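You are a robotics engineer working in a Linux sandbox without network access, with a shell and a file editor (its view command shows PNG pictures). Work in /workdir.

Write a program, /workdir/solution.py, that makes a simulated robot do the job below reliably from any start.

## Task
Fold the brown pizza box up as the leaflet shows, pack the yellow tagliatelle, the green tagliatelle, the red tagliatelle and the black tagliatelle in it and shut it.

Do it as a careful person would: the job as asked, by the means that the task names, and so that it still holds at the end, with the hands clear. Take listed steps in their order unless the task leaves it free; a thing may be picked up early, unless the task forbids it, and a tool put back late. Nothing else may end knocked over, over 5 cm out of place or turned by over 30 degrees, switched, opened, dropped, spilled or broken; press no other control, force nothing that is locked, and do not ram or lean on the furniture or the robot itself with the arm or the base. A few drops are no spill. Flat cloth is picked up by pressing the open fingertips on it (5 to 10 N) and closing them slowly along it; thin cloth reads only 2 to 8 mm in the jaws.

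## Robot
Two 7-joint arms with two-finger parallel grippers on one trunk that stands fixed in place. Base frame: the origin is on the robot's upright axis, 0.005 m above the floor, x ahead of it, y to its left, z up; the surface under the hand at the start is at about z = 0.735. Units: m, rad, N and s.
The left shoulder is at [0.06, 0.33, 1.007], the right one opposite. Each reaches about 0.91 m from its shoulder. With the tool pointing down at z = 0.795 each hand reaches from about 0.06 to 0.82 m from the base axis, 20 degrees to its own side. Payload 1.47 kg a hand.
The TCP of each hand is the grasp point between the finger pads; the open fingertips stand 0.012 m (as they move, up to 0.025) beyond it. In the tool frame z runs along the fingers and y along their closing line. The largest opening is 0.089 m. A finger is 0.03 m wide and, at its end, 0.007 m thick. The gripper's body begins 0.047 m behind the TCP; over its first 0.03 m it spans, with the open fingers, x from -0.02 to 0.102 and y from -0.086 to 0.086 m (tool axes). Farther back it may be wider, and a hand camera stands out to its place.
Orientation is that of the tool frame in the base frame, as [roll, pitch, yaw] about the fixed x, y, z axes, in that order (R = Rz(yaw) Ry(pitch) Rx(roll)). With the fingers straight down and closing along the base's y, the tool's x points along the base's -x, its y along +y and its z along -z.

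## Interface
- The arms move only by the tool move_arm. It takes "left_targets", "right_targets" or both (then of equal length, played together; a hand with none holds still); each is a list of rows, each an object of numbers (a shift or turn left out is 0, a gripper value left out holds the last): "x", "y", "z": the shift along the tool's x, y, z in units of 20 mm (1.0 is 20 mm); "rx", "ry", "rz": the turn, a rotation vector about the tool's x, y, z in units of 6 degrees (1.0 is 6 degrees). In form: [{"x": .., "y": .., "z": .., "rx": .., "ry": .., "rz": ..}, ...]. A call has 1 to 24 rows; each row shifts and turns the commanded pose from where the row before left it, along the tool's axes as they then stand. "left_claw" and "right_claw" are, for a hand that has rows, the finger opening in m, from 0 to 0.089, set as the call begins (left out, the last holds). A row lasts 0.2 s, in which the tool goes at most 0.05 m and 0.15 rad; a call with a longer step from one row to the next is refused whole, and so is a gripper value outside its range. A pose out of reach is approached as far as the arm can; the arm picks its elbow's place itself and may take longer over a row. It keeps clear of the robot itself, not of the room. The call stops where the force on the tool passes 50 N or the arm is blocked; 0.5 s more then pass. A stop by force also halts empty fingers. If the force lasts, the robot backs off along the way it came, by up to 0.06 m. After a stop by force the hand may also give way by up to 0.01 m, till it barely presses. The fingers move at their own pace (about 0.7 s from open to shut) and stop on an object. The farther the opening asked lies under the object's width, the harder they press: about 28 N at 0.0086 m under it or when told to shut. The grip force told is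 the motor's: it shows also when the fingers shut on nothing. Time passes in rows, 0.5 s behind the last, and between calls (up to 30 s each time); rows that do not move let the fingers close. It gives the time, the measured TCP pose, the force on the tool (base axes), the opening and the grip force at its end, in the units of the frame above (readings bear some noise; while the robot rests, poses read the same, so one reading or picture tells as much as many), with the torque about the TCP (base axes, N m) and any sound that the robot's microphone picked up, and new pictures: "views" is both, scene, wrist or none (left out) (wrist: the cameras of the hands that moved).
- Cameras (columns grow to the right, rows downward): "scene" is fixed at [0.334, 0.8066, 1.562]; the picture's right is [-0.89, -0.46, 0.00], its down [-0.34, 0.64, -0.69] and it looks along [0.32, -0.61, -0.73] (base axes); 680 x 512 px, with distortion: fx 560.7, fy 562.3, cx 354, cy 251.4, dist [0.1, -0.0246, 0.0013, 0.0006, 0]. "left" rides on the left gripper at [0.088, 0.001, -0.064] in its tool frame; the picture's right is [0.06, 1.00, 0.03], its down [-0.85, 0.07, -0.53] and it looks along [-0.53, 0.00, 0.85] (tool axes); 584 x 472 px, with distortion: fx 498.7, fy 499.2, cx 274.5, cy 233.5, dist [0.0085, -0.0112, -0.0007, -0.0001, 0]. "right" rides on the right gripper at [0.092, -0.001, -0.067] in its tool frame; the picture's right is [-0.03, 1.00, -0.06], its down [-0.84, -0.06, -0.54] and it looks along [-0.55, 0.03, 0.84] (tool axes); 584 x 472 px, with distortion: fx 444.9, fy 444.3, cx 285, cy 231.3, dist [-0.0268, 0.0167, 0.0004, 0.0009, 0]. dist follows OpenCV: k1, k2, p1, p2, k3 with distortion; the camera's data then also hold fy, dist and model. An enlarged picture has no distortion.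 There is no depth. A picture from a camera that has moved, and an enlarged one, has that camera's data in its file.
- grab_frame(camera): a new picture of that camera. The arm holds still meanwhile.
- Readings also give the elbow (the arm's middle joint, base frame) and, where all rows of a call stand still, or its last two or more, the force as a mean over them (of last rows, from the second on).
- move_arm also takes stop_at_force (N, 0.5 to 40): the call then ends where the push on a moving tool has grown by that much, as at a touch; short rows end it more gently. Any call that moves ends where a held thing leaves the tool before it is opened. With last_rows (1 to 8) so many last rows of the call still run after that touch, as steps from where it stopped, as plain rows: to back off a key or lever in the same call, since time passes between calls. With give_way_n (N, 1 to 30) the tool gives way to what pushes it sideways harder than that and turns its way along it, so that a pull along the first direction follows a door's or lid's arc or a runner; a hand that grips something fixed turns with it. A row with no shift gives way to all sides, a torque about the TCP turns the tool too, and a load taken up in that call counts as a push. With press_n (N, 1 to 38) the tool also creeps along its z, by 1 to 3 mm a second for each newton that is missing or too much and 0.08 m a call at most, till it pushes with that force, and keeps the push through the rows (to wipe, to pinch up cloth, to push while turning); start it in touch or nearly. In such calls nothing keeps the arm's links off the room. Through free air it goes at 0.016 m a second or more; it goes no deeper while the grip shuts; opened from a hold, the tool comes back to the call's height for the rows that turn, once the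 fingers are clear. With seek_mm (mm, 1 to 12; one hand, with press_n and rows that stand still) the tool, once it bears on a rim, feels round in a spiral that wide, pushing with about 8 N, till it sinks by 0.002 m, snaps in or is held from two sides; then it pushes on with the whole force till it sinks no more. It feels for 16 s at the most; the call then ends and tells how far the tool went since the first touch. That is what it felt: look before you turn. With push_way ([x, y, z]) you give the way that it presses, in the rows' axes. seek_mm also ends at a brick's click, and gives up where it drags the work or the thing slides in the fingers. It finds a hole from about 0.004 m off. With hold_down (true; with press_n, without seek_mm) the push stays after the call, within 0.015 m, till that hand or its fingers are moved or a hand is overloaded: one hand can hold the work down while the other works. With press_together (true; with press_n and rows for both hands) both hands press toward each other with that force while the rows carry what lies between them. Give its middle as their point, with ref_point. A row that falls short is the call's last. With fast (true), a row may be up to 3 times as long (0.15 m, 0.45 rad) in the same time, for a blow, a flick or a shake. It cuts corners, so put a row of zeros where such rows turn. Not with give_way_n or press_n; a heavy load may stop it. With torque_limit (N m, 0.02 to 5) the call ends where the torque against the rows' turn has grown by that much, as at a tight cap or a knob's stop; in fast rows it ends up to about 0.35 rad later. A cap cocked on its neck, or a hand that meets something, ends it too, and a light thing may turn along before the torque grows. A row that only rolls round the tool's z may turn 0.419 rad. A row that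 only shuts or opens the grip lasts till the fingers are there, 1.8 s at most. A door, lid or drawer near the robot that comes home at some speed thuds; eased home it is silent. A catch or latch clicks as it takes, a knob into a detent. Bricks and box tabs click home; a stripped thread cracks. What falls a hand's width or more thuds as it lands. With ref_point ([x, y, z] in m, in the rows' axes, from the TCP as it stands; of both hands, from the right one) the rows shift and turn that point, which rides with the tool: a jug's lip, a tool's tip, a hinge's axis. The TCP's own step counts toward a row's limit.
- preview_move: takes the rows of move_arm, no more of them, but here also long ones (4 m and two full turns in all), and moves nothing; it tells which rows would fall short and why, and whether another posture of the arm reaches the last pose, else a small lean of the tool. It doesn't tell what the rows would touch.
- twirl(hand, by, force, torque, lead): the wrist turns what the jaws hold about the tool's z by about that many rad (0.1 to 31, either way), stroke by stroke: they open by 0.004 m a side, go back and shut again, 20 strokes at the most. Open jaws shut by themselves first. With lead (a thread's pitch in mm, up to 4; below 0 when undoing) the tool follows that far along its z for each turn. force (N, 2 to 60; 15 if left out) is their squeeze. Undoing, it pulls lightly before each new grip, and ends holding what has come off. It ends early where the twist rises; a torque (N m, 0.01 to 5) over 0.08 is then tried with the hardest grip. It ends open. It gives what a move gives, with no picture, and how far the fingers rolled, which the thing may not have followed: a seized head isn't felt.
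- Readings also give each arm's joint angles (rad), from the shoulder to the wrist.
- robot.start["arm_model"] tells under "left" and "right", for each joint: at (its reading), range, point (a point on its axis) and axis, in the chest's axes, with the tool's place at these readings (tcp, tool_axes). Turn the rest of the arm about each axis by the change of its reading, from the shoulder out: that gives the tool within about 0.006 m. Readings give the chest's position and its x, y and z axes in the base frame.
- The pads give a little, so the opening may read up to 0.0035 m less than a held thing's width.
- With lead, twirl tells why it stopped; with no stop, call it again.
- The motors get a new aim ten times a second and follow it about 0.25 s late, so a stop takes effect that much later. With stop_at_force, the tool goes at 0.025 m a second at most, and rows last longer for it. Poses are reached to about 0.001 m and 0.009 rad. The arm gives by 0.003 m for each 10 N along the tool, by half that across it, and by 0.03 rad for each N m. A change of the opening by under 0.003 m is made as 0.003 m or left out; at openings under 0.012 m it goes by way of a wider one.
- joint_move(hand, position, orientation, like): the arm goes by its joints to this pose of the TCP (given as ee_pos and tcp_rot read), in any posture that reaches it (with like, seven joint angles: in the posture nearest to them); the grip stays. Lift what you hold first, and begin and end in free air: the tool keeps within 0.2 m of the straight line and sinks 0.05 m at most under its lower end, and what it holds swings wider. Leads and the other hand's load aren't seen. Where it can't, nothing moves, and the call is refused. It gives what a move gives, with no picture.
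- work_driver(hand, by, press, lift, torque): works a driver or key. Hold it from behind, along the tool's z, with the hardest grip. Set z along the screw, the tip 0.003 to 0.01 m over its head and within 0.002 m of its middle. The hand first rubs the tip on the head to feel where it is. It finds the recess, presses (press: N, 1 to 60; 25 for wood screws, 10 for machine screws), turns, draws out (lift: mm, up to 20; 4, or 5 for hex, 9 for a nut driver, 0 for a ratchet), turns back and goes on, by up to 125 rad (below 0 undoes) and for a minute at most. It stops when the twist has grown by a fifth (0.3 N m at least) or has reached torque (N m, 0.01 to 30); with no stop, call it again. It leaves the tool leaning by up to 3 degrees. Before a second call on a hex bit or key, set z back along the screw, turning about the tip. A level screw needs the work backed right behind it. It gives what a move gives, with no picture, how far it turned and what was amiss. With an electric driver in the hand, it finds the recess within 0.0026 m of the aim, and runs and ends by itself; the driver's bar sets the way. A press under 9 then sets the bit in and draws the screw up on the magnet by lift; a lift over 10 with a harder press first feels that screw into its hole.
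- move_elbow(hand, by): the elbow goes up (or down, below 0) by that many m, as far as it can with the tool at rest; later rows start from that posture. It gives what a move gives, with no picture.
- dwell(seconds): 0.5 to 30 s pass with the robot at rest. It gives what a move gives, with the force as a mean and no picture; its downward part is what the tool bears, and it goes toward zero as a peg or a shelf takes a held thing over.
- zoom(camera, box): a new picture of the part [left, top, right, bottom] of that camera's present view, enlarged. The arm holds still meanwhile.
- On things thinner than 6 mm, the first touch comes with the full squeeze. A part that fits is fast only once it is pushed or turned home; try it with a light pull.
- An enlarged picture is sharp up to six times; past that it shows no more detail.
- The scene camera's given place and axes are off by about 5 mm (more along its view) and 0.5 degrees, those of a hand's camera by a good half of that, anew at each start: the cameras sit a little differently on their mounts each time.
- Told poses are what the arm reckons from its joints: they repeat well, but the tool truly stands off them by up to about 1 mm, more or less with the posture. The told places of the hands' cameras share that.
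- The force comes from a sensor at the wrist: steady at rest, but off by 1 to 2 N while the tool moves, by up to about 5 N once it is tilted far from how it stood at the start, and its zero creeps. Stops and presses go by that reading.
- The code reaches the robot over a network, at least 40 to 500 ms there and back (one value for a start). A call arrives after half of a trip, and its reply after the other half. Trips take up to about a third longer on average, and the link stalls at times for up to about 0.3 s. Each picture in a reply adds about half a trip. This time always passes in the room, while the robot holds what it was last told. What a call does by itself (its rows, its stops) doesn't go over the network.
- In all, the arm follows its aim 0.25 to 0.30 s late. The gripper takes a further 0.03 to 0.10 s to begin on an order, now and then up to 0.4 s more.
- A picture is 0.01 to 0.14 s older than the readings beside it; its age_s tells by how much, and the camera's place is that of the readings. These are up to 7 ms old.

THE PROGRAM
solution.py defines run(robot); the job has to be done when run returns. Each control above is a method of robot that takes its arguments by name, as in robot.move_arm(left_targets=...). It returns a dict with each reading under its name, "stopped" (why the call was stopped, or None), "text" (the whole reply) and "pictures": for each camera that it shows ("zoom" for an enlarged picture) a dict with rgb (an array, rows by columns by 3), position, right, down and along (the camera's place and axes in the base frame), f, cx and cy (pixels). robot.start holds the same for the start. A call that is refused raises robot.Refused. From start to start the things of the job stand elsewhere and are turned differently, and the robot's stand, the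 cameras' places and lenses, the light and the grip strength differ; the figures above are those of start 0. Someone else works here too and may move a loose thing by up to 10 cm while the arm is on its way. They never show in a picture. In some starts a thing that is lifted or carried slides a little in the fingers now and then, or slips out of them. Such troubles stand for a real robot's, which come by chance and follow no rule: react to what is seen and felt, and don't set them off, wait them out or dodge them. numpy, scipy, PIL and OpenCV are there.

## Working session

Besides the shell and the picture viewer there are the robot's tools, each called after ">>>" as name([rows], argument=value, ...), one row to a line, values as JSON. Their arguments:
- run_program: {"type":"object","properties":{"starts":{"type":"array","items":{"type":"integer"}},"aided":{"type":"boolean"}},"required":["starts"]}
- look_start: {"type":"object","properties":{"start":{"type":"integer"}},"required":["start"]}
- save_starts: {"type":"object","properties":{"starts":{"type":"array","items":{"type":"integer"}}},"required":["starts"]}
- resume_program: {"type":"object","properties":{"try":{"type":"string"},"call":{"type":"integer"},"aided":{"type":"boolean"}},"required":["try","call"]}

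Start 0 reads:
t: 0.0
left_ee_pos: [0.452, 0.2176, 0.973]
left_tcp_rot: [-3.14, 0.0, -3.141]
left_force: [0.0, 0.0, 0.0]
left_torque: [0.0, 0.0, 0.0]
left_gripper_width: 0.0889
left_grasp_force: 0.0
left_joint angles: [1.395, -0.414, -0.997, 2.231, -0.374, 1.171, -2.552]
left_elbow: [0.088, 0.4282, 1.2867]
right_ee_pos: [0.4365, -0.153, 1.0005]
right_tcp_rot: [-3.142, 0.0, -3.141]
right_force: [0.0, 0.0, 0.0]
right_torque: [0.0, 0.0, 0.0]
right_gripper_width: 0.0889
right_grasp_force: 0.1
right_joint angles: [1.164, -0.257, -0.661, 2.152, -0.168, 1.197, -2.56]
right_elbow: [0.0758, -0.3739, 1.3011]
chest position: [0.0, 0.0002, 1.007]
chest axes: [[1.0, -0.0005, 0.0], [0.0005, 1.0, 0.0], [0.0, 0.0, 1.0]]
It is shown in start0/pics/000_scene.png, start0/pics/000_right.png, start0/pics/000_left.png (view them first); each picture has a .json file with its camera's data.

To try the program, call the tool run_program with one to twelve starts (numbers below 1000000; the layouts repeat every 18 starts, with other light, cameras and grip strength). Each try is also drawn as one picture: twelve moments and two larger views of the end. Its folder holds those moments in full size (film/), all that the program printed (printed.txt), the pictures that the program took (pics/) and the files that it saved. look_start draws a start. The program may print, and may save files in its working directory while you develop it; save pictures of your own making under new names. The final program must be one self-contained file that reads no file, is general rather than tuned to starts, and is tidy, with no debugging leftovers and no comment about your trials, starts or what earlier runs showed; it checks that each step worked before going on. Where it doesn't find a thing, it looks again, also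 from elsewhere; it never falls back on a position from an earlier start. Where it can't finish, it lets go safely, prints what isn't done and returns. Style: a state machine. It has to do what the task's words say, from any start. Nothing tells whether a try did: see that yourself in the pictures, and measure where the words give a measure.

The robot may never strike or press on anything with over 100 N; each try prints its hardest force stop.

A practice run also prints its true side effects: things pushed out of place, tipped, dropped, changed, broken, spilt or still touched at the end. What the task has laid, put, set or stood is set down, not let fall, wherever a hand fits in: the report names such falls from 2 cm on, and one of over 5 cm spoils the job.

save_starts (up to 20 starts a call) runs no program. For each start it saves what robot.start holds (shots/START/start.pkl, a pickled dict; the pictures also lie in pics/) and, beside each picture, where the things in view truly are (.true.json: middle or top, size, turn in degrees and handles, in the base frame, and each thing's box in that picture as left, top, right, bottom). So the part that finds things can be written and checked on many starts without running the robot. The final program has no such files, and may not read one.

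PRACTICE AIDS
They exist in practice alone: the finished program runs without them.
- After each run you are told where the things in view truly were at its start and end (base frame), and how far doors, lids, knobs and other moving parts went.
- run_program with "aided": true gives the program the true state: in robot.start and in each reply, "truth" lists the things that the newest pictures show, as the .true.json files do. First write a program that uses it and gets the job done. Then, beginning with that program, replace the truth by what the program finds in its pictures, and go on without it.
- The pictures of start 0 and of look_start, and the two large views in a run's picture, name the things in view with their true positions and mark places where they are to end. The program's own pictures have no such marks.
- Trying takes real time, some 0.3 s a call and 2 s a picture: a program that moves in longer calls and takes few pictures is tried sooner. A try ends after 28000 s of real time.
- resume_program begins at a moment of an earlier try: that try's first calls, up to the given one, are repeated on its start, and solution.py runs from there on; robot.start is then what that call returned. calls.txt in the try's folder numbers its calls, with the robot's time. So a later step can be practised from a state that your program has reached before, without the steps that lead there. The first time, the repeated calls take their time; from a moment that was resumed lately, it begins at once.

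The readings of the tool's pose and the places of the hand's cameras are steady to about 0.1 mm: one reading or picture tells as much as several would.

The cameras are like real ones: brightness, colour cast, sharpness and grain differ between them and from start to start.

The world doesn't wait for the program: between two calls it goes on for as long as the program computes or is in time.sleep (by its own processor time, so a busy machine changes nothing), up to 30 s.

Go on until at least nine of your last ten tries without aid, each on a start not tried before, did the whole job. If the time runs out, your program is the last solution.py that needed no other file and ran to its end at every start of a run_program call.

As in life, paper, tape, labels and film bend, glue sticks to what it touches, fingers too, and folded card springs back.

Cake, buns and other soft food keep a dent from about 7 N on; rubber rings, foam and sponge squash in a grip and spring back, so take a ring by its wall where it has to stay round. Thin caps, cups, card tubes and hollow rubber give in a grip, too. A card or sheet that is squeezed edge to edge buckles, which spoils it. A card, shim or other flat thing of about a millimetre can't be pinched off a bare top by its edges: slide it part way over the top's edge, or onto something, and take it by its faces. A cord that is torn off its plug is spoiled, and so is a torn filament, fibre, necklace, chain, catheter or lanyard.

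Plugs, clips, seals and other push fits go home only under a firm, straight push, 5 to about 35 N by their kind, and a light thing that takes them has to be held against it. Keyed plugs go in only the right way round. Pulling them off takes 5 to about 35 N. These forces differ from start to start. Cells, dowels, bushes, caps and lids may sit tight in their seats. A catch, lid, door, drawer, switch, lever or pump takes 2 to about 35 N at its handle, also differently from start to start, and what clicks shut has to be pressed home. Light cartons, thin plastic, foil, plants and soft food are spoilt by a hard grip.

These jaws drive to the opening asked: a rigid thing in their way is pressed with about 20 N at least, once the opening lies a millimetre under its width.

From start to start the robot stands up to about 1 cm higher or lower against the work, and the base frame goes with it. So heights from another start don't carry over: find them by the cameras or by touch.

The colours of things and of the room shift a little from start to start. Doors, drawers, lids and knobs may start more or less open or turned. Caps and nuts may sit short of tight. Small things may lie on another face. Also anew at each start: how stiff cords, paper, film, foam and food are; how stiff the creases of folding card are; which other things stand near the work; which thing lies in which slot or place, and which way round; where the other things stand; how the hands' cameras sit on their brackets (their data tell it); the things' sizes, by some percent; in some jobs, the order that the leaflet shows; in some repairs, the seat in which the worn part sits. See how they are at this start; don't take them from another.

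```bash
cd /workdir && ls -laR . | head -50 && cat start0/pics/*.json && nproc && free -g && python3 -c "import cv2, scipy, numpy; print(cv2.__version__, scipy.__version__, numpy.__version__)"
```

```text
.:
total 16
drwxr-xr-x  4 agent agent 4096 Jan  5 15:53 .
drwxr-xr-x 22 root  root  4096 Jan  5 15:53 ..
drwxr-xr-x  2 agent agent 4096 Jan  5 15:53 pics
drwxr-xr-x  3 agent agent 4096 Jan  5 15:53 start0

./pics:
total 8
drwxr-xr-x 2 agent agent 4096 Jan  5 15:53 .
drwxr-xr-x 4 agent agent 4096 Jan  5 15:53 ..

./start0:
total 12
drwxr-xr-x 3 agent agent 4096 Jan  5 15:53 .
drwxr-xr-x 4 agent agent 4096 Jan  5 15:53 ..
drwxr-xr-x 2 agent agent 4096 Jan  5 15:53 pics

./start0/pics:
total 1084
drwxr-xr-x 2 agent agent   4096 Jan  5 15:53 .
drwxr-xr-x 3 agent agent   4096 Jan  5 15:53 ..
-rw-r--r-- 1 agent agent    277 Jan  1  1970 000_left.json
-rw-r--r-- 1 agent agent 333143 Jan  1  1970 000_left.png
-rw-r--r-- 1 agent agent    275 Jan  1  1970 000_right.json
-rw-r--r-- 1 agent agent 297951 Jan  1  1970 000_right.png
-rw-r--r-- 1 agent agent    271 Jan  1  1970 000_scene.json
-rw-r--r-- 1 agent agent 452122 Jan  1  1970 000_scene.png
{"position": [0.3645, 0.2187, 1.0375], "right": [-0.0592, 0.9977, -0.0335], "down": [0.8461, 0.068, 0.5287], "along": [0.5297, 0.003, -0.8482], "f": 498.7, "cx": 274.5, "cy": 233.5, "fy": 499.2, "dist": [0.0085, -0.0112, -0.0007, -0.0001, 0], "model": "radial", "age_s": 0.042}{"position": [0.3439, -0.1527, 1.066], "right": [0.0343, 0.9976, 0.0615], "down": [0.8363, -0.0623, 0.5448], "along": [0.5473, 0.0327, -0.8363], "f": 444.9, "cx": 285.0, "cy": 231.3, "fy": 444.3, "dist": [-0.0268, 0.0167, 0.0004, 0.0009, 0], "model": "radial", "age_s": 0.03}{"position": [0.334, 0.8066, 1.562], "right": [-0.8862, -0.4633, 0.0], "down": [-0.3369, 0.6445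, -0.6864], "along": [0.318, -0.6083, -0.7272], "f": 560.7, "cx": 354.0, "cy": 251.4, "fy": 562.3, "dist": [0.1, -0.0246, 0.0013, 0.0006, 0], "model": "radial", "age_s": 0.074}2
               total        used        free      shared  buff/cache   available
Mem:               3           0           3           0           0           3
Swap:              0           0           0
4.12.0 1.16.1 2.3.5
```

View /workdir/start0/pics/000_scene.png

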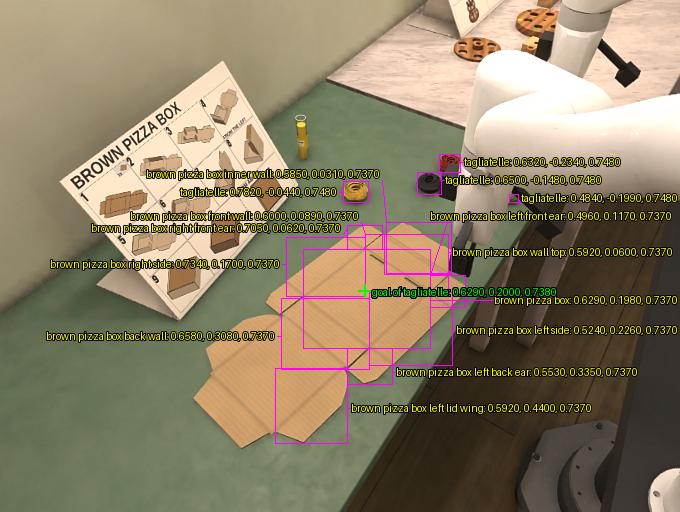

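View /workdir/start0/pics/000_right.png

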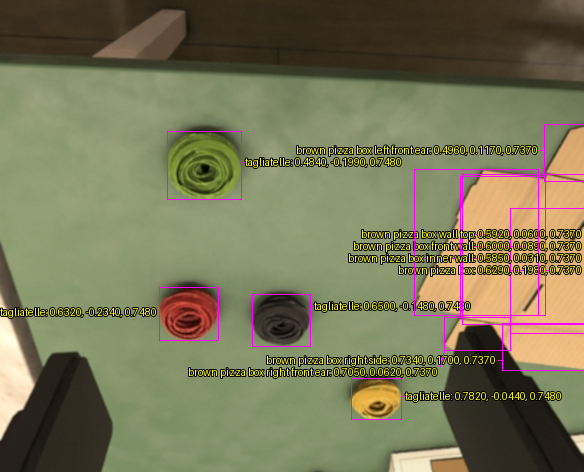

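View /workdir/start0/pics/000_left.png

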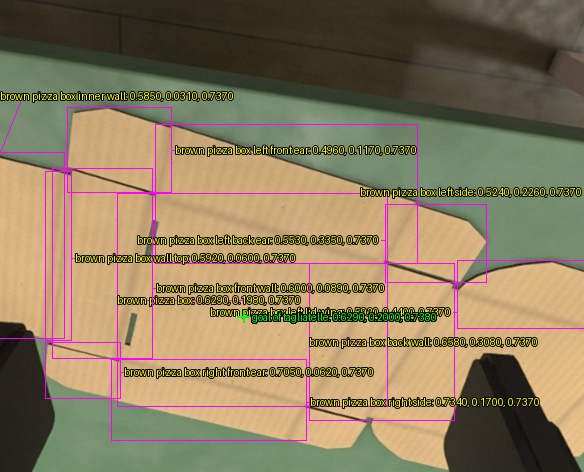

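>>> save_starts(starts=[0,1,2,3,4,5,6,7,8,9,10,11,12,13,14,15,16,17])

```text
shots/0: start.pkl, pics/000_scene.true.json, pics/000_right.true.json, pics/000_left.true.json
shots/1: start.pkl, pics/000_scene.true.json, pics/000_right.true.json, pics/000_left.true.json
shots/2: start.pkl, pics/000_scene.true.json, pics/000_right.true.json, pics/000_left.true.json
shots/3: start.pkl, pics/000_scene.true.json, pics/000_right.true.json, pics/000_left.true.json
shots/4: start.pkl, pics/000_scene.true.json, pics/000_right.true.json, pics/000_left.true.json
shots/5: start.pkl, pics/000_scene.true.json, pics/000_right.true.json, pics/000_left.true.json
shots/6: start.pkl, pics/000_scene.true.json, pics/000_right.true.json, pics/000_left.true.json
shots/7: start.pkl, pics/000_scene.true.json, pics/000_right.true.json, pics/000_left.true.json
shots/8: start.pkl, pics/000_scene.true.json, pics/000_right.true.json, pics/000_left.true.json
shots/9: start.pkl, pics/000_scene.true.json, pics/000_right.true.json, pics/000_left.true.json
shots/10: start.pkl, pics/000_scene.true.json, pics/000_right.true.json, pics/000_left.true.json
shots/11: start.pkl, pics/000_scene.true.json, pics/000_right.true.json, pics/000_left.true.json
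shots/12: start.pkl, pics/000_scene.true.json, pics/000_right.true.json, pics/000_left.true.json
shots/13: start.pkl, pics/000_scene.true.json, pics/000_right.true.json, pics/000_left.true.json
shots/14: start.pkl, pics/000_scene.true.json, pics/000_right.true.json, pics/000_left.true.json
shots/15: start.pkl, pics/000_scene.true.json, pics/000_right.true.json, pics/000_left.true.json
shots/16: start.pkl, pics/000_scene.true.json, pics/000_right.true.json, pics/000_left.true.json
shots/17: start.pkl, pics/000_scene.true.json, pics/000_right.true.json, pics/000_left.true.json
```

```bash
cd /workdir && ls -R shots/0 && python3 -c "
import json,pickle
for t in json.load(open('shots/0/pics/000_scene.true.json')) if isinstance(json.load(open('shots/0/pics/000_scene.true.json')),list) else json.load(open('shots/0/pics/000_scene.true.json')).items(): print(t)
s=pickle.load(open('shots/0/start.pkl','rb'))
for k,v in s.items():
    if k=='pictures':
        for c,p in v.items(): print(c,{a:(b if a!='rgb' else b.shape) for a,b in p.items()})
    else: print(k,v)
"
```

```text
shots/0:
pics
start.pkl

shots/0/pics:
000_left.json
000_left.png
000_left.true.json
000_right.json
000_right.png
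000_right.true.json
000_scene.json
000_scene.png
000_scene.true.json
('time_s', 0.0)
('things', [{'name': 'brown pizza box', 'centre': [0.629, 0.198, 0.737], 'size': [0.163, 0.173, 0.003], 'yaw': -15.0, 'tilt': 0, 'foot_top_z': [0.735, 0.738], 'box': [303, 249, 430, 348]}, {'name': 'tagliatelle', 'centre': [0.782, -0.044, 0.748], 'size': [0.054, 0.052, 0.025], 'yaw': 110.0, 'tilt': 0, 'foot_top_z': [0.735, 0.761], 'box': [343, 181, 368, 202]}, {'name': 'brown pizza box inside', 'top': [0.629, 0.2, 0.738], 'size': [0.136, 0.136], 'yaw': -15.0}, {'name': 'tagliatelle', 'centre': [0.484, -0.199, 0.748], 'size': [0.054, 0.052, 0.025], 'yaw': 35.0, 'tilt': 0, 'foot_top_z': [0.735, 0.761], 'box': [509, 194, 518, 202]}, {'name': 'tagliatelle', 'centre': [0.632, -0.234, 0.748], 'size': [0.054, 0.052, 0.025], 'yaw': 165.0, 'tilt': 0, 'foot_top_z': [0.735, 0.761], 'box': [439, 154, 460, 172]}, {'name': 'tagliatelle', 'centre': [0.65, -0.148, 0.748], 'size': [0.054, 0.052, 0.025], 'yaw': -124.0, 'tilt': 0, 'foot_top_z': [0.735, 0.761], 'box': [417, 172, 441, 194]}, {'name': 'brown pizza box left side', 'centre': [0.524, 0.226, 0.737], 'moves': 'turns', 'axis': [0.26, 0.97, 0.0], 'pivot': [0.55, 0.219, 0.737], 'now': -0.0, 'shut_open': [90.0, 0.0], 'box': [369, 292, 452, 365]}, {'name': 'brown pizza box left front ear', 'centre': [0.496, 0.117, 0.737], 'handles': [[0.5, 0.092, 0.737]], 'moves': 'turns', 'axis': [-0.97, 0.26, 0.0], 'pivot': [0.503, 0.146, 0.737], 'now': -0.0, 'shut_open': [90.0, 0.0], 'box': [430, 275, 465, 307]}, {'name': 'brown pizza box left back ear', 'centre': [0.553, 0.335, 0.737], 'handles': [[0.569, 0.354, 0.737]], 'moves': 'turns', 'axis': [0.97, -0.26, 0.0], 'pivot': [0.545, 0.306, 0.737], 'now': 0.0, 'shut_open': [90.0, 0.0], 'box': [347, 348, 392, 384]},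 {'name': 'brown pizza box front wall', 'centre': [0.6, 0.089, 0.737], 'moves': 'turns', 'axis': [-0.97, 0.26, 0.0], 'pivot': [0.607, 0.114, 0.737], 'now': -0.0, 'shut_open': [90.0, 0.0], 'box': [365, 234, 448, 291]}, {'name': 'brown pizza box wall top', 'centre': [0.592, 0.06, 0.737], 'moves': 'turns', 'axis': [-0.97, 0.26, 0.0], 'pivot': [0.593, 0.063, 0.737], 'now': -0.0, 'shut_open': [90.0, 0.0], 'box': [384, 234, 448, 274]}, {'name': 'brown pizza box back wall', 'centre': [0.658, 0.308, 0.737], 'moves': 'turns', 'axis': [0.97, -0.26, 0.0], 'pivot': [0.651, 0.282, 0.737], 'now': -0.0, 'shut_open': [90.0, 0.0], 'box': [281, 298, 369, 369]}, {'name': 'brown pizza box inner wall', 'centre': [0.585, 0.031, 0.737], 'handles': [[0.58, 0.014, 0.737]], 'moves': 'turns', 'axis': [-0.97, 0.26, 0.0], 'pivot': [0.591, 0.057, 0.737], 'now': -0.0, 'shut_open': [90.0, 0.0], 'box': [386, 222, 451, 273]}, {'name': 'brown pizza box left lid wing', 'centre': [0.592, 0.44, 0.737], 'handles': [[0.58, 0.457, 0.737]], 'moves': 'turns', 'axis': [0.26, 0.97, 0.0], 'pivot': [0.611, 0.432, 0.737], 'now': 0.0, 'shut_open': [90.0, 0.0], 'box': [275, 368, 347, 443]}, {'name': 'brown pizza box right side', 'centre': [0.734, 0.17, 0.737], 'moves': 'turns', 'axis': [-0.26, -0.97, 0.0], 'pivot': [0.708, 0.177, 0.737], 'now': -0.0, 'shut_open': [90.0, 0.0], 'box': [286, 237, 365, 296]}, {'name': 'brown pizza box right front ear', 'centre': [0.705, 0.062, 0.737], 'handles': [[0.695, 0.041, 0.737]], 'moves': 'turns', 'axis': [-0.97, 0.26, 0.0], 'pivot': [0.713, 0.09, 0.737], 'now': -0.0, 'shut_open': [90.0, 0.0], 'box': [347, 225, 382, 249]}])
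stopped None
text t: 0.0
left_ee_pos: [0.452, 0.2176, 0.973]
left_tcp_rot: [-3.14, 0.0, -3.141]
left_force: [0.0, 0.0, 0.0]
left_torque: [0.0, 0.0, 0.0]
left_gripper_width: 0.0889
left_grasp_force: 0.0
left_joint angles: [1.395, -0.414, -0.997, 2.231, -0.374, 1.171, -2.552]
left_elbow: [0.088, 0.4282, 1.2867]
right_ee_pos: [0.4365, -0.153, 1.0005]
right_tcp_rot: [-3.142, 0.0, -3.141]
right_force: [0.0, 0.0, 0.0]
right_torque: [0.0, 0.0, 0.0]
right_gripper_width: 0.0889
right_grasp_force: 0.1
right_joint angles: [1.164, -0.257, -0.661, 2.152, -0.168, 1.197, -2.56]
right_elbow: [0.0758, -0.3739, 1.3011]
chest position: [0.0, 0.0002, 1.007]
chest axes: [[1.0, -0.0005, 0.0], [0.0005, 1.0, 0.0], [0.0, 0.0, 1.0]]
t 0.0
left_ee_pos [0.452, 0.2176, 0.973]
left_tcp_rot [-3.14, 0.0, -3.141]
left_force [0.0, 0.0, 0.0]
left_torque [0.0, 0.0, 0.0]
left_gripper_width 0.0889
left_grasp_force 0.0
left_joint angles [1.395, -0.414, -0.997, 2.231, -0.374, 1.171, -2.552]
left_elbow [0.088, 0.4282, 1.2867]
right_ee_pos [0.4365, -0.153, 1.0005]
right_tcp_rot [-3.142, 0.0, -3.141]
right_force [0.0, 0.0, 0.0]
right_torque [0.0, 0.0, 0.0]
right_gripper_width 0.0889
right_grasp_force 0.1
right_joint angles [1.164, -0.257, -0.661, 2.152, -0.168, 1.197, -2.56]
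right_elbow [0.0758, -0.3739, 1.3011]
chest position [0.0, 0.0002, 1.007]
chest axes [[1.0, -0.0005, 0.0], [0.0005, 1.0, 0.0], [0.0, 0.0, 1.0]]
scene {'position': array([0.334 , 0.8066, 1.562 ]), 'right': array([-0.8862, -0.4633,  0.    ]), 'down': array([-0.3369,  0.6445, -0.6864]), 'along': array([ 0.318 , -0.6083, -0.7272]), 'f': 560.7, 'cx': 354.0, 'cy': 251.4, 'fy': 562.3, 'dist': array([ 0.1   , -0.0246,  0.0013,  0.0006,  0.    ]), 'model': 'radial', 'age_s': 0.074, 'rgb': (512, 680, 3)}
right {'position': array([ 0.3439, -0.1527,  1.066 ]), 'right': array([0.0343, 0.9976, 0.0615]), 'down': array([ 0.8363, -0.0623,  0.5448]), 'along': array([ 0.5473,  0.0327, -0.8363]), 'f': 444.9, 'cx': 285.0, 'cy': 231.3, 'fy': 444.3, 'dist': array([-0.0268,  0.0167,  0.0004,  0.0009,  0.    ]), 'model': 'radial', 'age_s': 0.03, 'rgb': (472, 584, 3)}
left {'position': array([0.3645, 0.2187, 1.0375]), 'right': array([-0.0592,  0.9977, -0.0335]), 'down': array([0.8461, 0.068 , 0.5287]), 'along': array([ 0.5297,  0.003 , -0.8482]), 'f': 498.7, 'cx': 274.5, 'cy': 233.5, 'fy': 499.2, 'dist': array([ 0.0085, -0.0112, -0.0007, -0.0001,  0.    ]), 'model': 'radial', 'age_s': 0.042, 'rgb': (472, 584, 3)}
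arm_model {'left': {'at': [1.39434, -0.41312, -0.99746, 2.23053, -0.37385, 1.17042, -2.55254], 'range': [[-3.05433, 3.05433], [-2.02458, 2.05949], [-3.05433, 3.05433], [-0.05236, 3.15905], [-3.05433, 3.05433], [-1.65806, 3.10669], [-3.05433, 3.05433]], 'point': [[0.06, 0.33, 0.0], [0.06, 0.33, 0.0], [0.0394, 0.4458, 0.2684], [0.0874, 0.4278, 0.2798], [0.3887, 0.2604, 0.2129], [0.3887, 0.2604, 0.2129], [0.4518, 0.218, 0.1159]], 'axis': [[0.0, 0.0, -1.0], [0.9845, 0.1755, 0.0], [0.0704, -0.3952, -0.9159], [0.399, 0.8527, -0.3372], [-0.7655, 0.5122, 0.3893], [0.5558, 0.8313, -0.0008], [0.0001, 0.001, 1.0]], 'slides': [False, False, False, False, False, False, False], 'tcp': [0.4518, 0.2179, -0.0339], 'tool_axes': [[-1.0, 0.0002, 0.0001], [0.0002, 1.0, -0.001], [-0.0001, -0.001, -1.0]]}, 'right': {'at': [1.16431, -0.25621, -0.66078, 2.15269, -0.16755, 1.19747, -2.56057], 'range': [[-3.05433, 3.05433], [-2.02458, 2.05949], [-3.05433, 3.05433], [-0.05236, 3.15905], [-3.05433, 3.05433], [-1.65806, 3.10669], [-3.05433, 3.05433]], 'point': [[0.06, -0.33, 0.0], [0.06, -0.33, 0.0], [0.0306, -0.3982, 0.2834], [0.0761, -0.3741, 0.2939], [0.3731, -0.1946, 0.2403], [0.3731, -0.1946, 0.2403], [0.4366, -0.1528, 0.1433]], 'axis': [[0.0, 0.0, 1.0], [-0.9185, 0.3955, 0.0], [-0.1002, -0.2328, 0.9673], [-0.4903, 0.8575, 0.1556], [0.7784, 0.5112, -0.3645], [-0.5488, 0.8359, 0.0004], [-0.0001, 0.0004, -1.0]], 'slides': [False, False, False, False, False, False, False], 'tcp': [0.4366, -0.1528, -0.0065], 'tool_axes': [[-1.0, 0.0, 0.0001], [0.0, 1.0, 0.0004], [-0.0001, 0.0004, -1.0]]}}
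```

```bash
cd /workdir && mkdir -p tmp && python3 -c "
from PIL import Image
for k in range(3):
    W=Image.new('RGB',(680*3,512*2))
    for i in range(6):
        W.paste(Image.open(f'shots/{k*6+i}/pics/000_scene.png'),((i%3)*680,(i//3)*512))
    W.save(f'tmp/all{k}.png')
"
```

```text
(no output)
```

View /workdir/tmp/all0.png

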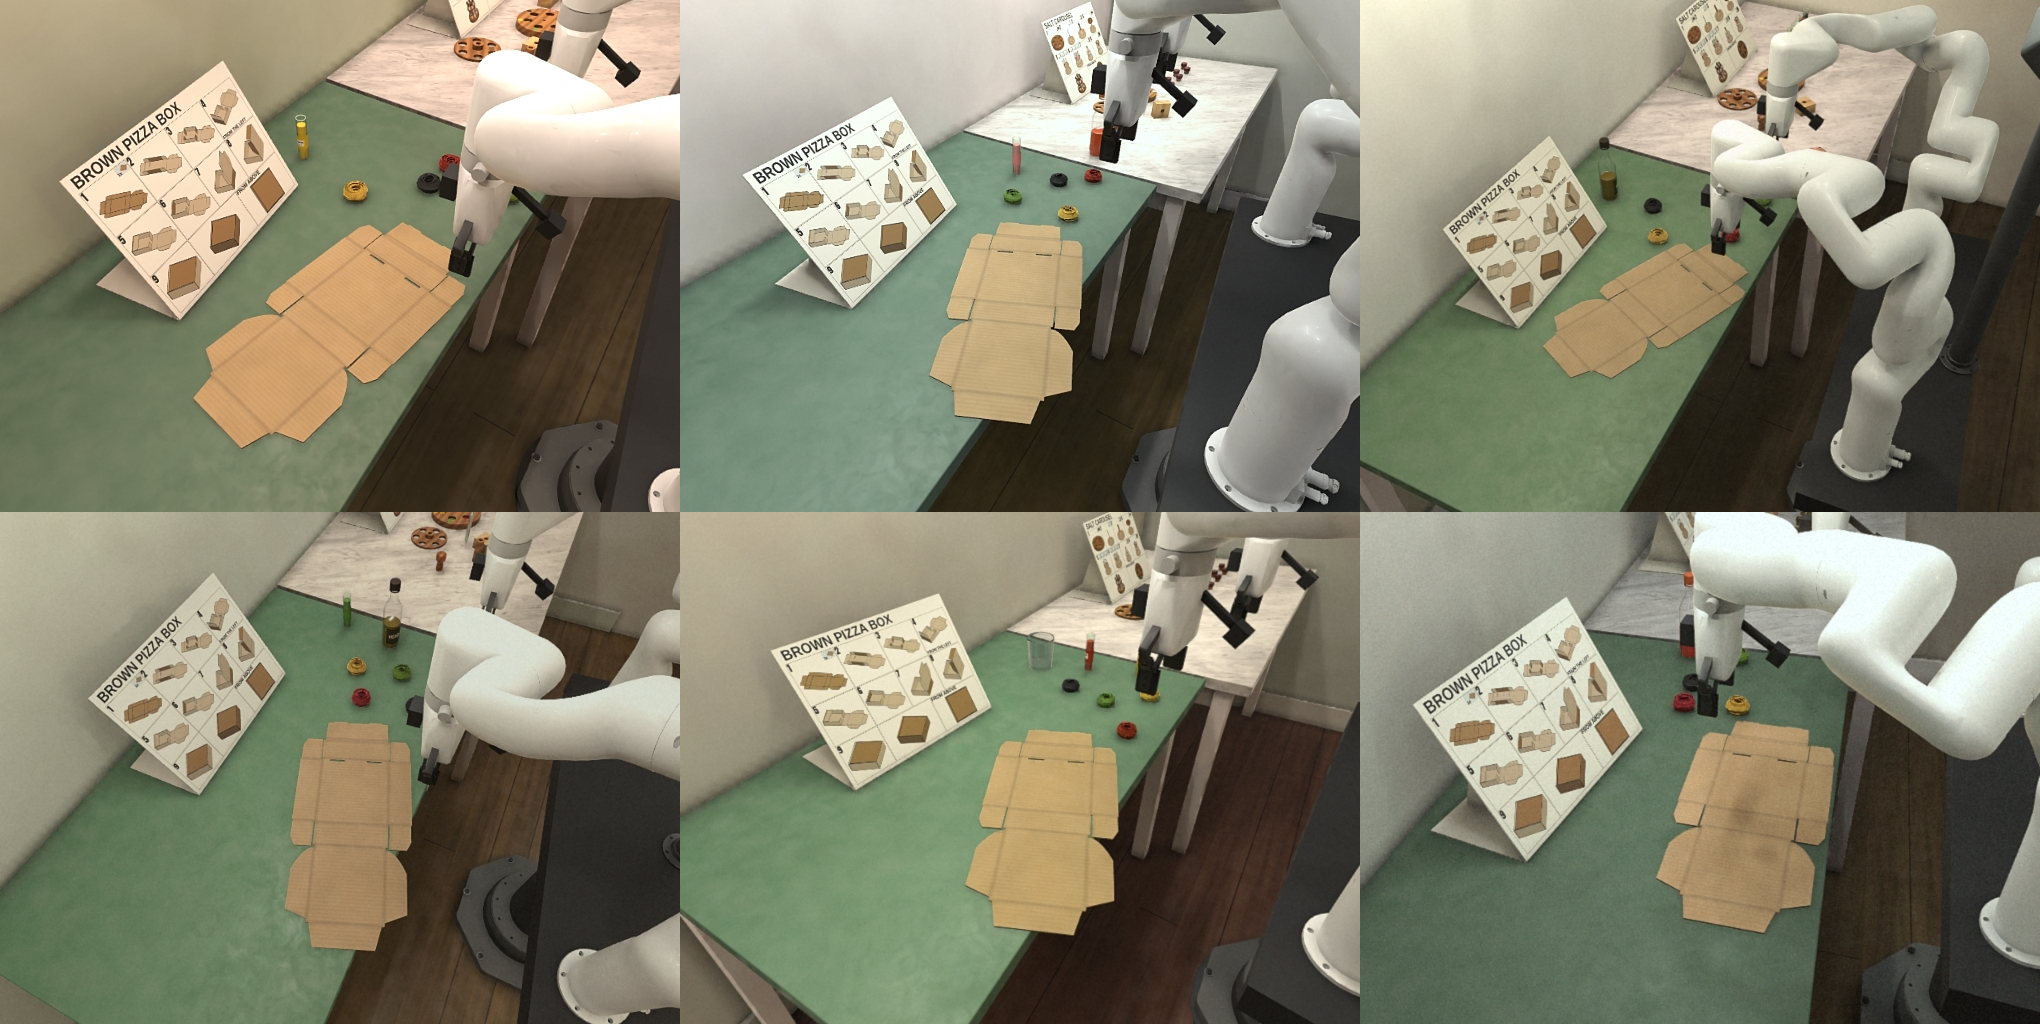

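View /workdir/tmp/all1.png

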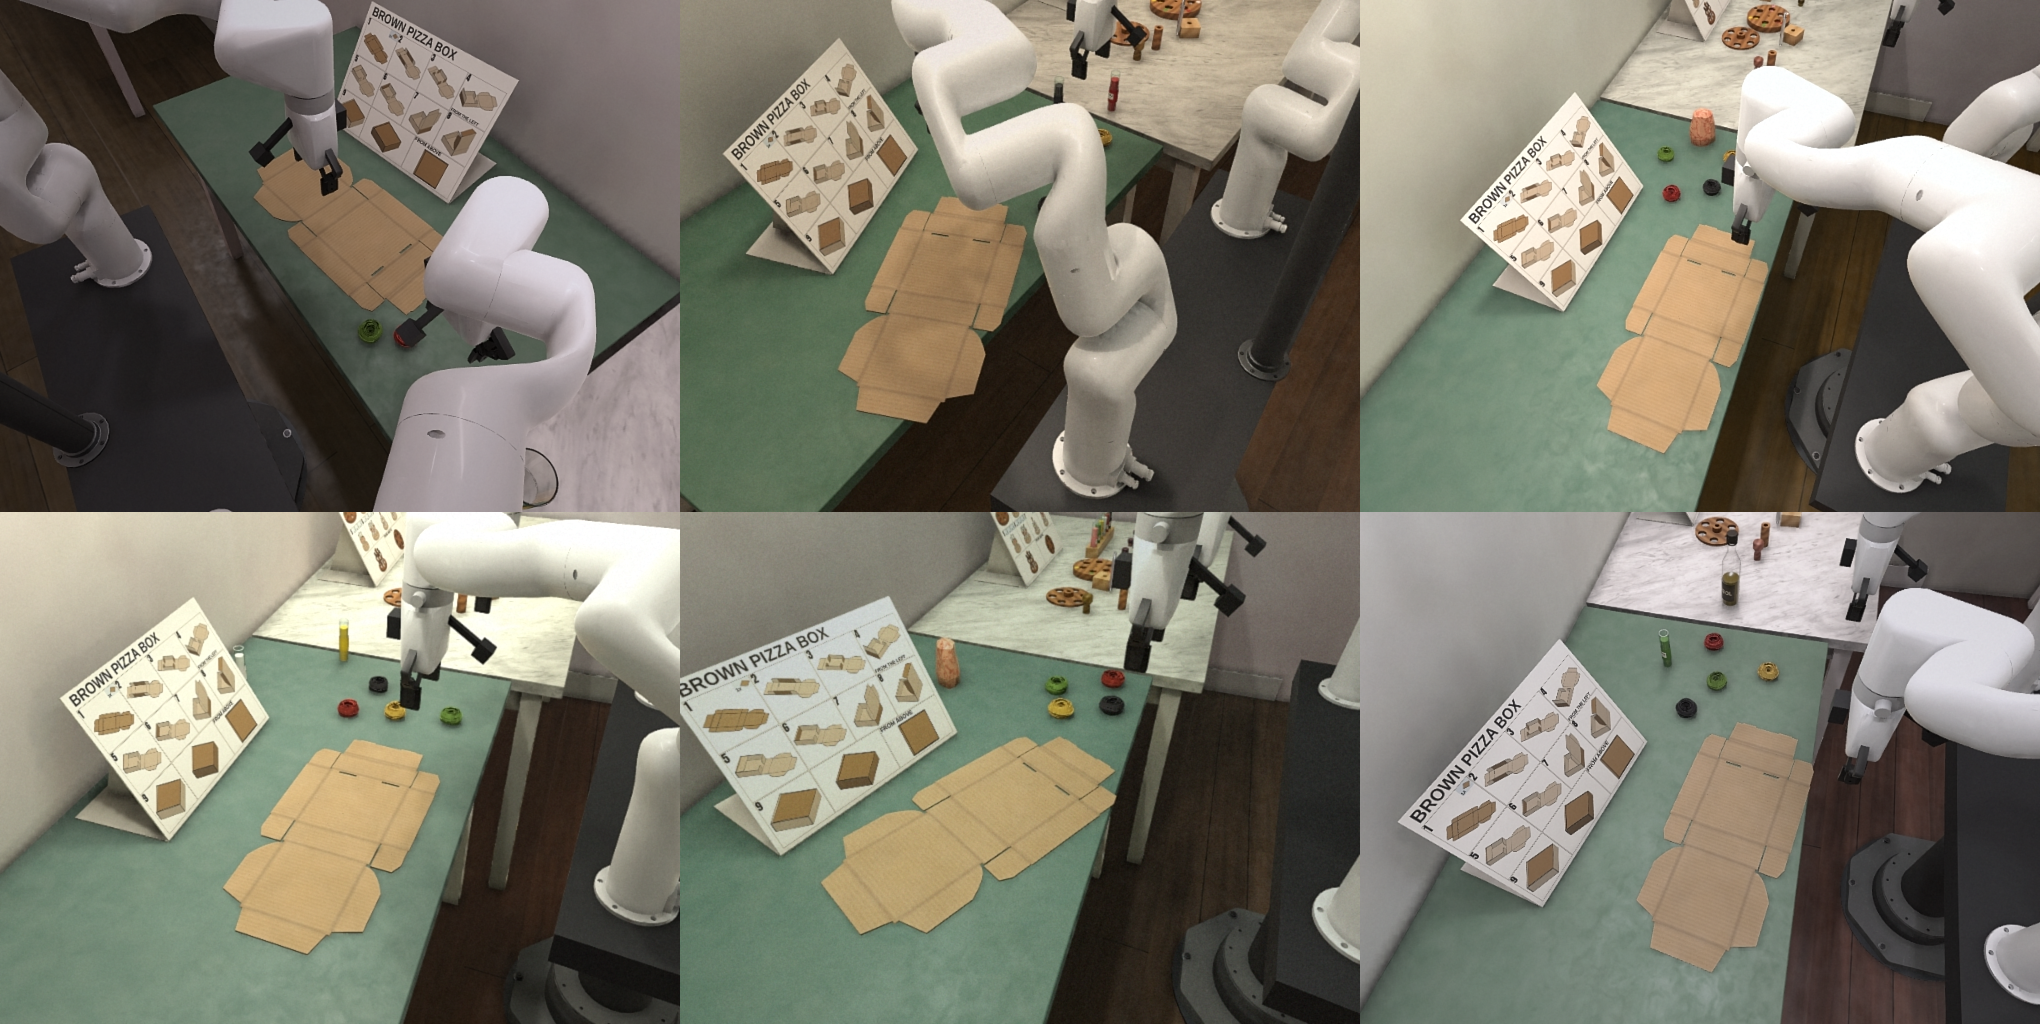

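View /workdir/tmp/all2.png

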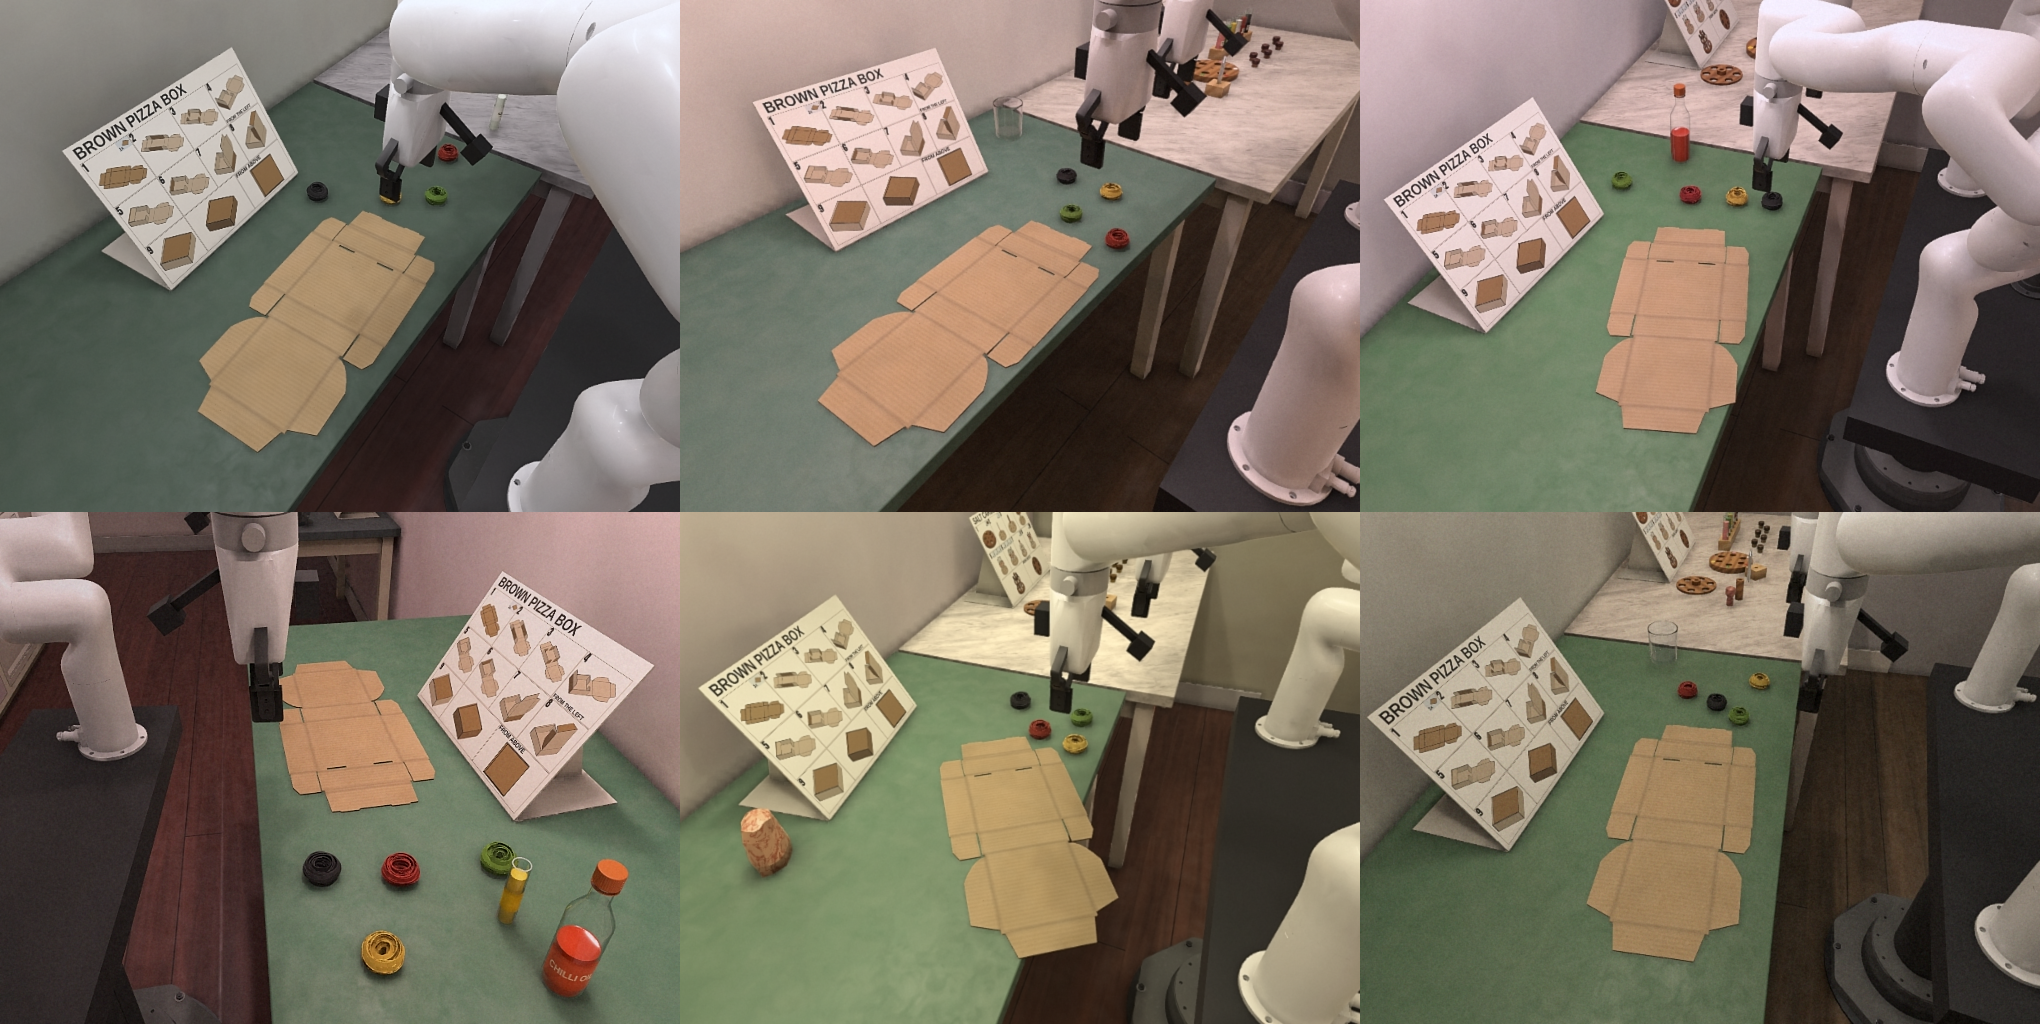

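```bash
cd /workdir && cat > tmp/tab.py <<'E'
import json,pickle,numpy as np
for i in range(18):
    T={}
    tag=[]
    for c in ['scene','left','right']:
        for t in json.load(open(f'shots/{i}/pics/000_{c}.true.json'))['things']:
            if t['name']=='tagliatelle':
                if t['centre'] not in [x['centre'] for x in tag]: tag.append(t)
            else: T[t['name']]=t
    b=T['brown pizza box']
    s=pickle.load(open(f'shots/{i}/start.pkl','rb'))
    print(i,b['centre'],b['size'],b['yaw'],b['foot_top_z'],[t['centre'][:2] for t in tag],tag[0]['size'], s['chest position'], s['pictures']['scene']['position'])
    others=[(n,t.get('centre'),t.get('size')) for n,t in T.items() if 'pizza' not in n]
    if others: print('    ',others)
    if i in(0,1,2,3):
        a=np.radians(b['yaw']);R=np.array([[np.cos(a),np.sin(a)],[-np.sin(a),np.cos(a)]])
        for n,t in T.items():
            if 'pivot' in t:
                f=lambda p:np.round(R@(np.array(p[:2])-b['centre'][:2])*1000,0)
                print('      ',n[16:],f(t['centre']),f(t['pivot']),[f(h) for h in t.get('handles',[])],t['shut_open'])
E
python3 tmp/tab.py
cat > solution.py <<'E'
import numpy as np
from PIL import Image
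def run(robot):
    r=robot.zoom(camera='scene',box=[70,70,330,290])
    Image.fromarray(r['pictures']['zoom']['rgb']).save('leaf_all.png')
    k=0
    for b in ([100,140,190,208],[160,100,270,183],[120,180,220,255],[210,130,310,205],[150,190,300,280]):
        r=robot.zoom(camera='scene',box=b)
        Image.fromarray(r['pictures']['zoom']['rgb']).save(f'leaf_{k}.png');k+=1
    for b in ([290,205,460,333],[280,300,460,435],[330,210,430,285]):
        r=robot.zoom(camera='scene',box=b)
        Image.fromarray(r['pictures']['zoom']['rgb']).save(f'leaf_{k}.png');k+=1
    print({a:(b if a!='rgb' else b.shape) for a,b in r['pictures']['zoom'].items()})
    print(r.keys())
    print(r['text'])
    for t in r.get('truth',[]): print(t)
    print([m for m in dir(robot) if not m.startswith('_')])
E
```

```text
0 [0.629, 0.198, 0.737] [0.163, 0.173, 0.003] -15.0 [0.735, 0.738] [[0.782, -0.044], [0.484, -0.199], [0.632, -0.234], [0.65, -0.148]] [0.054, 0.052, 0.025] [0.0, 0.0002, 1.007] [0.334  0.8066 1.562 ]
       left side [-109.   -0.] [-82.  -0.] [] [90.0, 0.0]
       left front ear [-108. -113.] [-108.  -83.] [array([ -97., -136.])] [90.0, 0.0]
       left back ear [-109.  113.] [-109.   83.] [array([-98., 135.])] [90.0, 0.0]
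       front wall [   0. -113.] [  0. -87.] [] [90.0, 0.0]
       wall top [  -0. -143.] [   0. -140.] [] [90.0, 0.0]
       back wall [ -0. 114.] [-0. 87.] [] [90.0, 0.0]
       inner wall [   1. -173.] [  -0. -146.] [array([   0., -190.])] [90.0, 0.0]
       left lid wing [-98. 224.] [-78. 221.] [array([-114.,  237.])] [90.0, 0.0]
       right side [109.   0.] [82.  0.] [] [90.0, 0.0]
       right front ear [ 109. -112.] [109. -83.] [array([ 104., -135.])] [90.0, 0.0]
1 [0.544, 0.11, 0.744] [0.163, 0.173, 0.003] 20.0 [0.742, 0.745] [[0.538, -0.153], [0.704, -0.163], [0.55, -0.369], [0.63, -0.305]] [0.05, 0.049, 0.025] [0.0001, -0.0002, 1.007] [0.2084 0.7812 1.4024]
     [('chilli oil bottle', [0.596, -0.53, 0.843], [0.05, 0.05, 0.202])]
       left side [-109.    0.] [-82.   0.] [] [90.0, 0.0]
       left front ear [-109. -112.] [-110.  -82.] [array([ -98., -135.])] [90.0, 0.0]
       left back ear [-108.  113.] [-109.   83.] [array([-98., 136.])] [90.0, 0.0]
       front wall [  -1. -114.] [ -1. -87.] [] [90.0, 0.0]
       back wall [  1. 113.] [ 0. 86.] [] [90.0, 0.0]
       wall top [  -1. -143.] [  -1. -140.] [] [90.0, 0.0]
       inner wall [  -1. -173.] [  -1. -146.] [array([  -1., -191.])] [90.0, 0.0]
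       left lid wing [-97. 225.] [-76. 221.] [array([-113.,  238.])] [90.0, 0.0]
       right side [108.  -1.] [81. -1.] [] [90.0, 0.0]
2 [0.604, 0.055, 0.75] [0.163, 0.173, 0.003] -28.0 [0.749, 0.752] [[0.722, -0.119], [0.499, -0.39], [0.536, -0.2], [0.79, -0.236]] [0.052, 0.05, 0.026] [0.0001, -0.0, 1.007] [0.0941 1.1817 2.0285]
     [('pink salt vial', [0.499, -0.513, 0.804], [0.024, 0.024, 0.11])]
       left side [-107.   -0.] [-81.  -0.] [] [90.0, 0.0]
       left front ear [-108. -113.] [-108.  -84.] [array([ -97., -135.])] [90.0, 0.0]
       left back ear [-108.  113.] [-109.   83.] [array([-98., 135.])] [90.0, 0.0]
       front wall [   1. -114.] [  1. -87.] [] [90.0, 0.0]
       wall top [   0. -144.] [   1. -140.] [] [90.0, 0.0]
       inner wall [   0. -173.] [   1. -147.] [array([   1., -191.])] [90.0, 0.0]
       back wall [ -0. 113.] [ 1. 86.] [] [90.0, 0.0]
       right side [109.   0.] [82. -1.] [] [90.0, 0.0]
       right front ear [ 108. -112.] [109. -84.] [array([ 104., -135.])] [90.0, 0.0]
3 [0.606, 0.094, 0.743] [0.163, 0.173, 0.003] 16.0 [0.742, 0.745] [[0.729, -0.275], [0.605, -0.296], [0.68, -0.174], [0.537, -0.193]] [0.05, 0.048, 0.027] [-0.0, -0.0001, 1.0072] [0.4331 0.5838 1.6477]
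     [('herb oil bottle', [0.674, -0.41, 0.842], [0.05, 0.05, 0.202])]
       left back ear [-110.  112.] [-110.   82.] [array([-99., 134.])] [90.0, 0.0]
       left side [-109.   -1.] [-83.  -1.] [] [90.0, 0.0]
       back wall [ -1. 113.] [-1. 87.] [] [90.0, 0.0]
       left lid wing [-100.  223.] [-79. 220.] [array([-116.,  236.])] [90.0, 0.0]
       left front ear [-108. -114.] [-108.  -84.] [array([ -97., -136.])] [90.0, 0.0]
       lid [ -2. 221.] [ -2. 139.] [] [90.0, 0.0]
       front wall [   1. -114.] [ -0. -87.] [] [90.0, 0.0]
       right back ear [106. 113.] [107.  84.] [array([102., 136.])] [90.0, 0.0]
       wall top [   0. -144.] [   1. -140.] [] [90.0, 0.0]
4 [0.61, 0.265, 0.74] [0.163, 0.173, 0.003] 29.0 [0.739, 0.742] [[0.6, -0.186], [0.681, -0.094], [0.57, 0.007], [0.799, -0.108]] [0.048, 0.046, 0.026] [-0.0001, 0.0, 1.007] [0.2042 0.9075 1.3834]
     [('yellow salt vial', [0.68, -0.29, 0.794], [0.024, 0.024, 0.11])]
5 [0.506, 0.111, 0.743] [0.163, 0.173, 0.003] 4.0 [0.741, 0.744] [[0.606, -0.122], [0.66, -0.338], [0.719, -0.097], [0.727, -0.189]] [0.048, 0.047, 0.027] [-0.0001, 0.0001, 1.0068] [0.3223 1.1162 1.5462]
6 [0.558, 0.108, 0.738] [0.163, 0.173, 0.003] 11.0 [0.736, 0.739] [[0.506, -0.27], [0.435, -0.095], [0.491, -0.141], [0.674, -0.159]] [0.049, 0.048, 0.024] [-0.0001, -0.0, 1.007] [ 0.1791 -0.4149  1.6198]
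     [('tumbler', [0.491, -0.45, 0.782], [0.08, 0.078, 0.092])]
7 [0.502, 0.117, 0.736] [0.163, 0.173, 0.003] 21.0 [0.734, 0.737] [[0.445, -0.412], [0.543, -0.268], [0.523, -0.202], [0.42, -0.135]] [0.054, 0.052, 0.025] [-0.0001, -0.0, 1.0069] [-0.1338  0.8338  1.7567]
     [('black salt vial', [0.587, -0.449, 0.789], [0.024, 0.024, 0.11]), ('red salt vial', [0.484, -0.547, 0.789], [0.024, 0.024, 0.11])]
8 [0.529, 0.171, 0.736] [0.163, 0.173, 0.003] 4.0 [0.735, 0.738] [[0.634, -0.276], [0.815, -0.207], [0.73, -0.077], [0.64, -0.145]] [0.048, 0.047, 0.026] [-0.0001, 0.0001, 1.007] [0.3019 0.6638 1.6853]
9 [0.561, 0.304, 0.74] [0.163, 0.173, 0.003] 2.0 [0.739, 0.742] [[0.597, -0.017], [0.477, -0.046], [0.697, 0.016], [0.673, -0.109]] [0.047, 0.046, 0.027] [-0.0001, 0.0, 1.0069] [0.1722 1.2398 1.5992]
10 [0.612, 0.286, 0.732] [0.163, 0.173, 0.003] -24.0 [0.73, 0.733] [[0.633, -0.011], [0.677, -0.101], [0.563, -0.182], [0.533, -0.071]] [0.055, 0.054, 0.027] [0.0001, -0.0, 1.0071] [0.3255 0.9227 1.4077]
11 [0.609, 0.142, 0.739] [0.163, 0.173, 0.003] -5.0 [0.737, 0.74] [[0.625, -0.232], [0.746, -0.169], [0.788, -0.299], [0.795, -0.066]] [0.051, 0.05, 0.025] [-0.0001, 0.0001, 1.007] [0.5425 0.6113 1.6554]
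12 [0.527, 0.175, 0.738] [0.163, 0.173, 0.003] 4.0 [0.737, 0.74] [[0.588, -0.089], [0.505, -0.147], [0.557, -0.298], [0.728, 0.0]] [0.048, 0.047, 0.025] [-0.0, 0.0002, 1.0071] [0.1696 0.6904 1.5168]
     [('white salt vial', [0.519, -0.471, 0.792], [0.024, 0.024, 0.11])]
13 [0.556, 0.299, 0.743] [0.163, 0.173, 0.003] 1.0 [0.741, 0.744] [[0.55, -0.087], [0.575, 0.04], [0.45, 0.061], [0.671, -0.085]] [0.048, 0.047, 0.025] [-0.0001, 0.0, 1.0069] [0.09   0.8251 1.3908]
14 [0.545, 0.279, 0.74] [0.163, 0.173, 0.003] 17.0 [0.739, 0.742] [[0.546, -0.053], [0.831, -0.01], [0.653, -0.02], [0.464, -0.07]] [0.051, 0.05, 0.027] [0.0, -0.0002, 1.0067] [0.1287 1.2091 1.6867]
15 [0.525, 0.303, 0.739] [0.163, 0.173, 0.003] 6.0 [0.737, 0.74] [[0.514, -0.179], [0.712, -0.034], [0.561, -0.047], [0.445, -0.035]] [0.055, 0.053, 0.026] [-0.0001, 0.0002, 1.007] [ 0.4131 -0.5742  1.3645]
     [('yellow salt vial', [0.69, -0.13, 0.792], [0.024, 0.024, 0.11])]
16 [0.562, 0.093, 0.734] [0.163, 0.173, 0.003] 34.0 [0.733, 0.736] [[0.489, -0.112], [0.506, -0.223], [0.582, -0.138], [0.673, -0.242]] [0.052, 0.051, 0.028] [-0.0002, 0.0001, 1.0071] [0.2724 0.7762 1.414 ]
17 [0.629, 0.185, 0.731] [0.163, 0.173, 0.003] 11.0 [0.73, 0.733] [[0.577, -0.23], [0.589, -0.071], [0.736, -0.131], [0.654, -0.106]] [0.049, 0.048, 0.026] [-0.0, 0.0, 1.0069] [0.4049 0.825  1.4266]
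     [('tumbler', [0.854, -0.27, 0.776], [0.08, 0.078, 0.092])]
```

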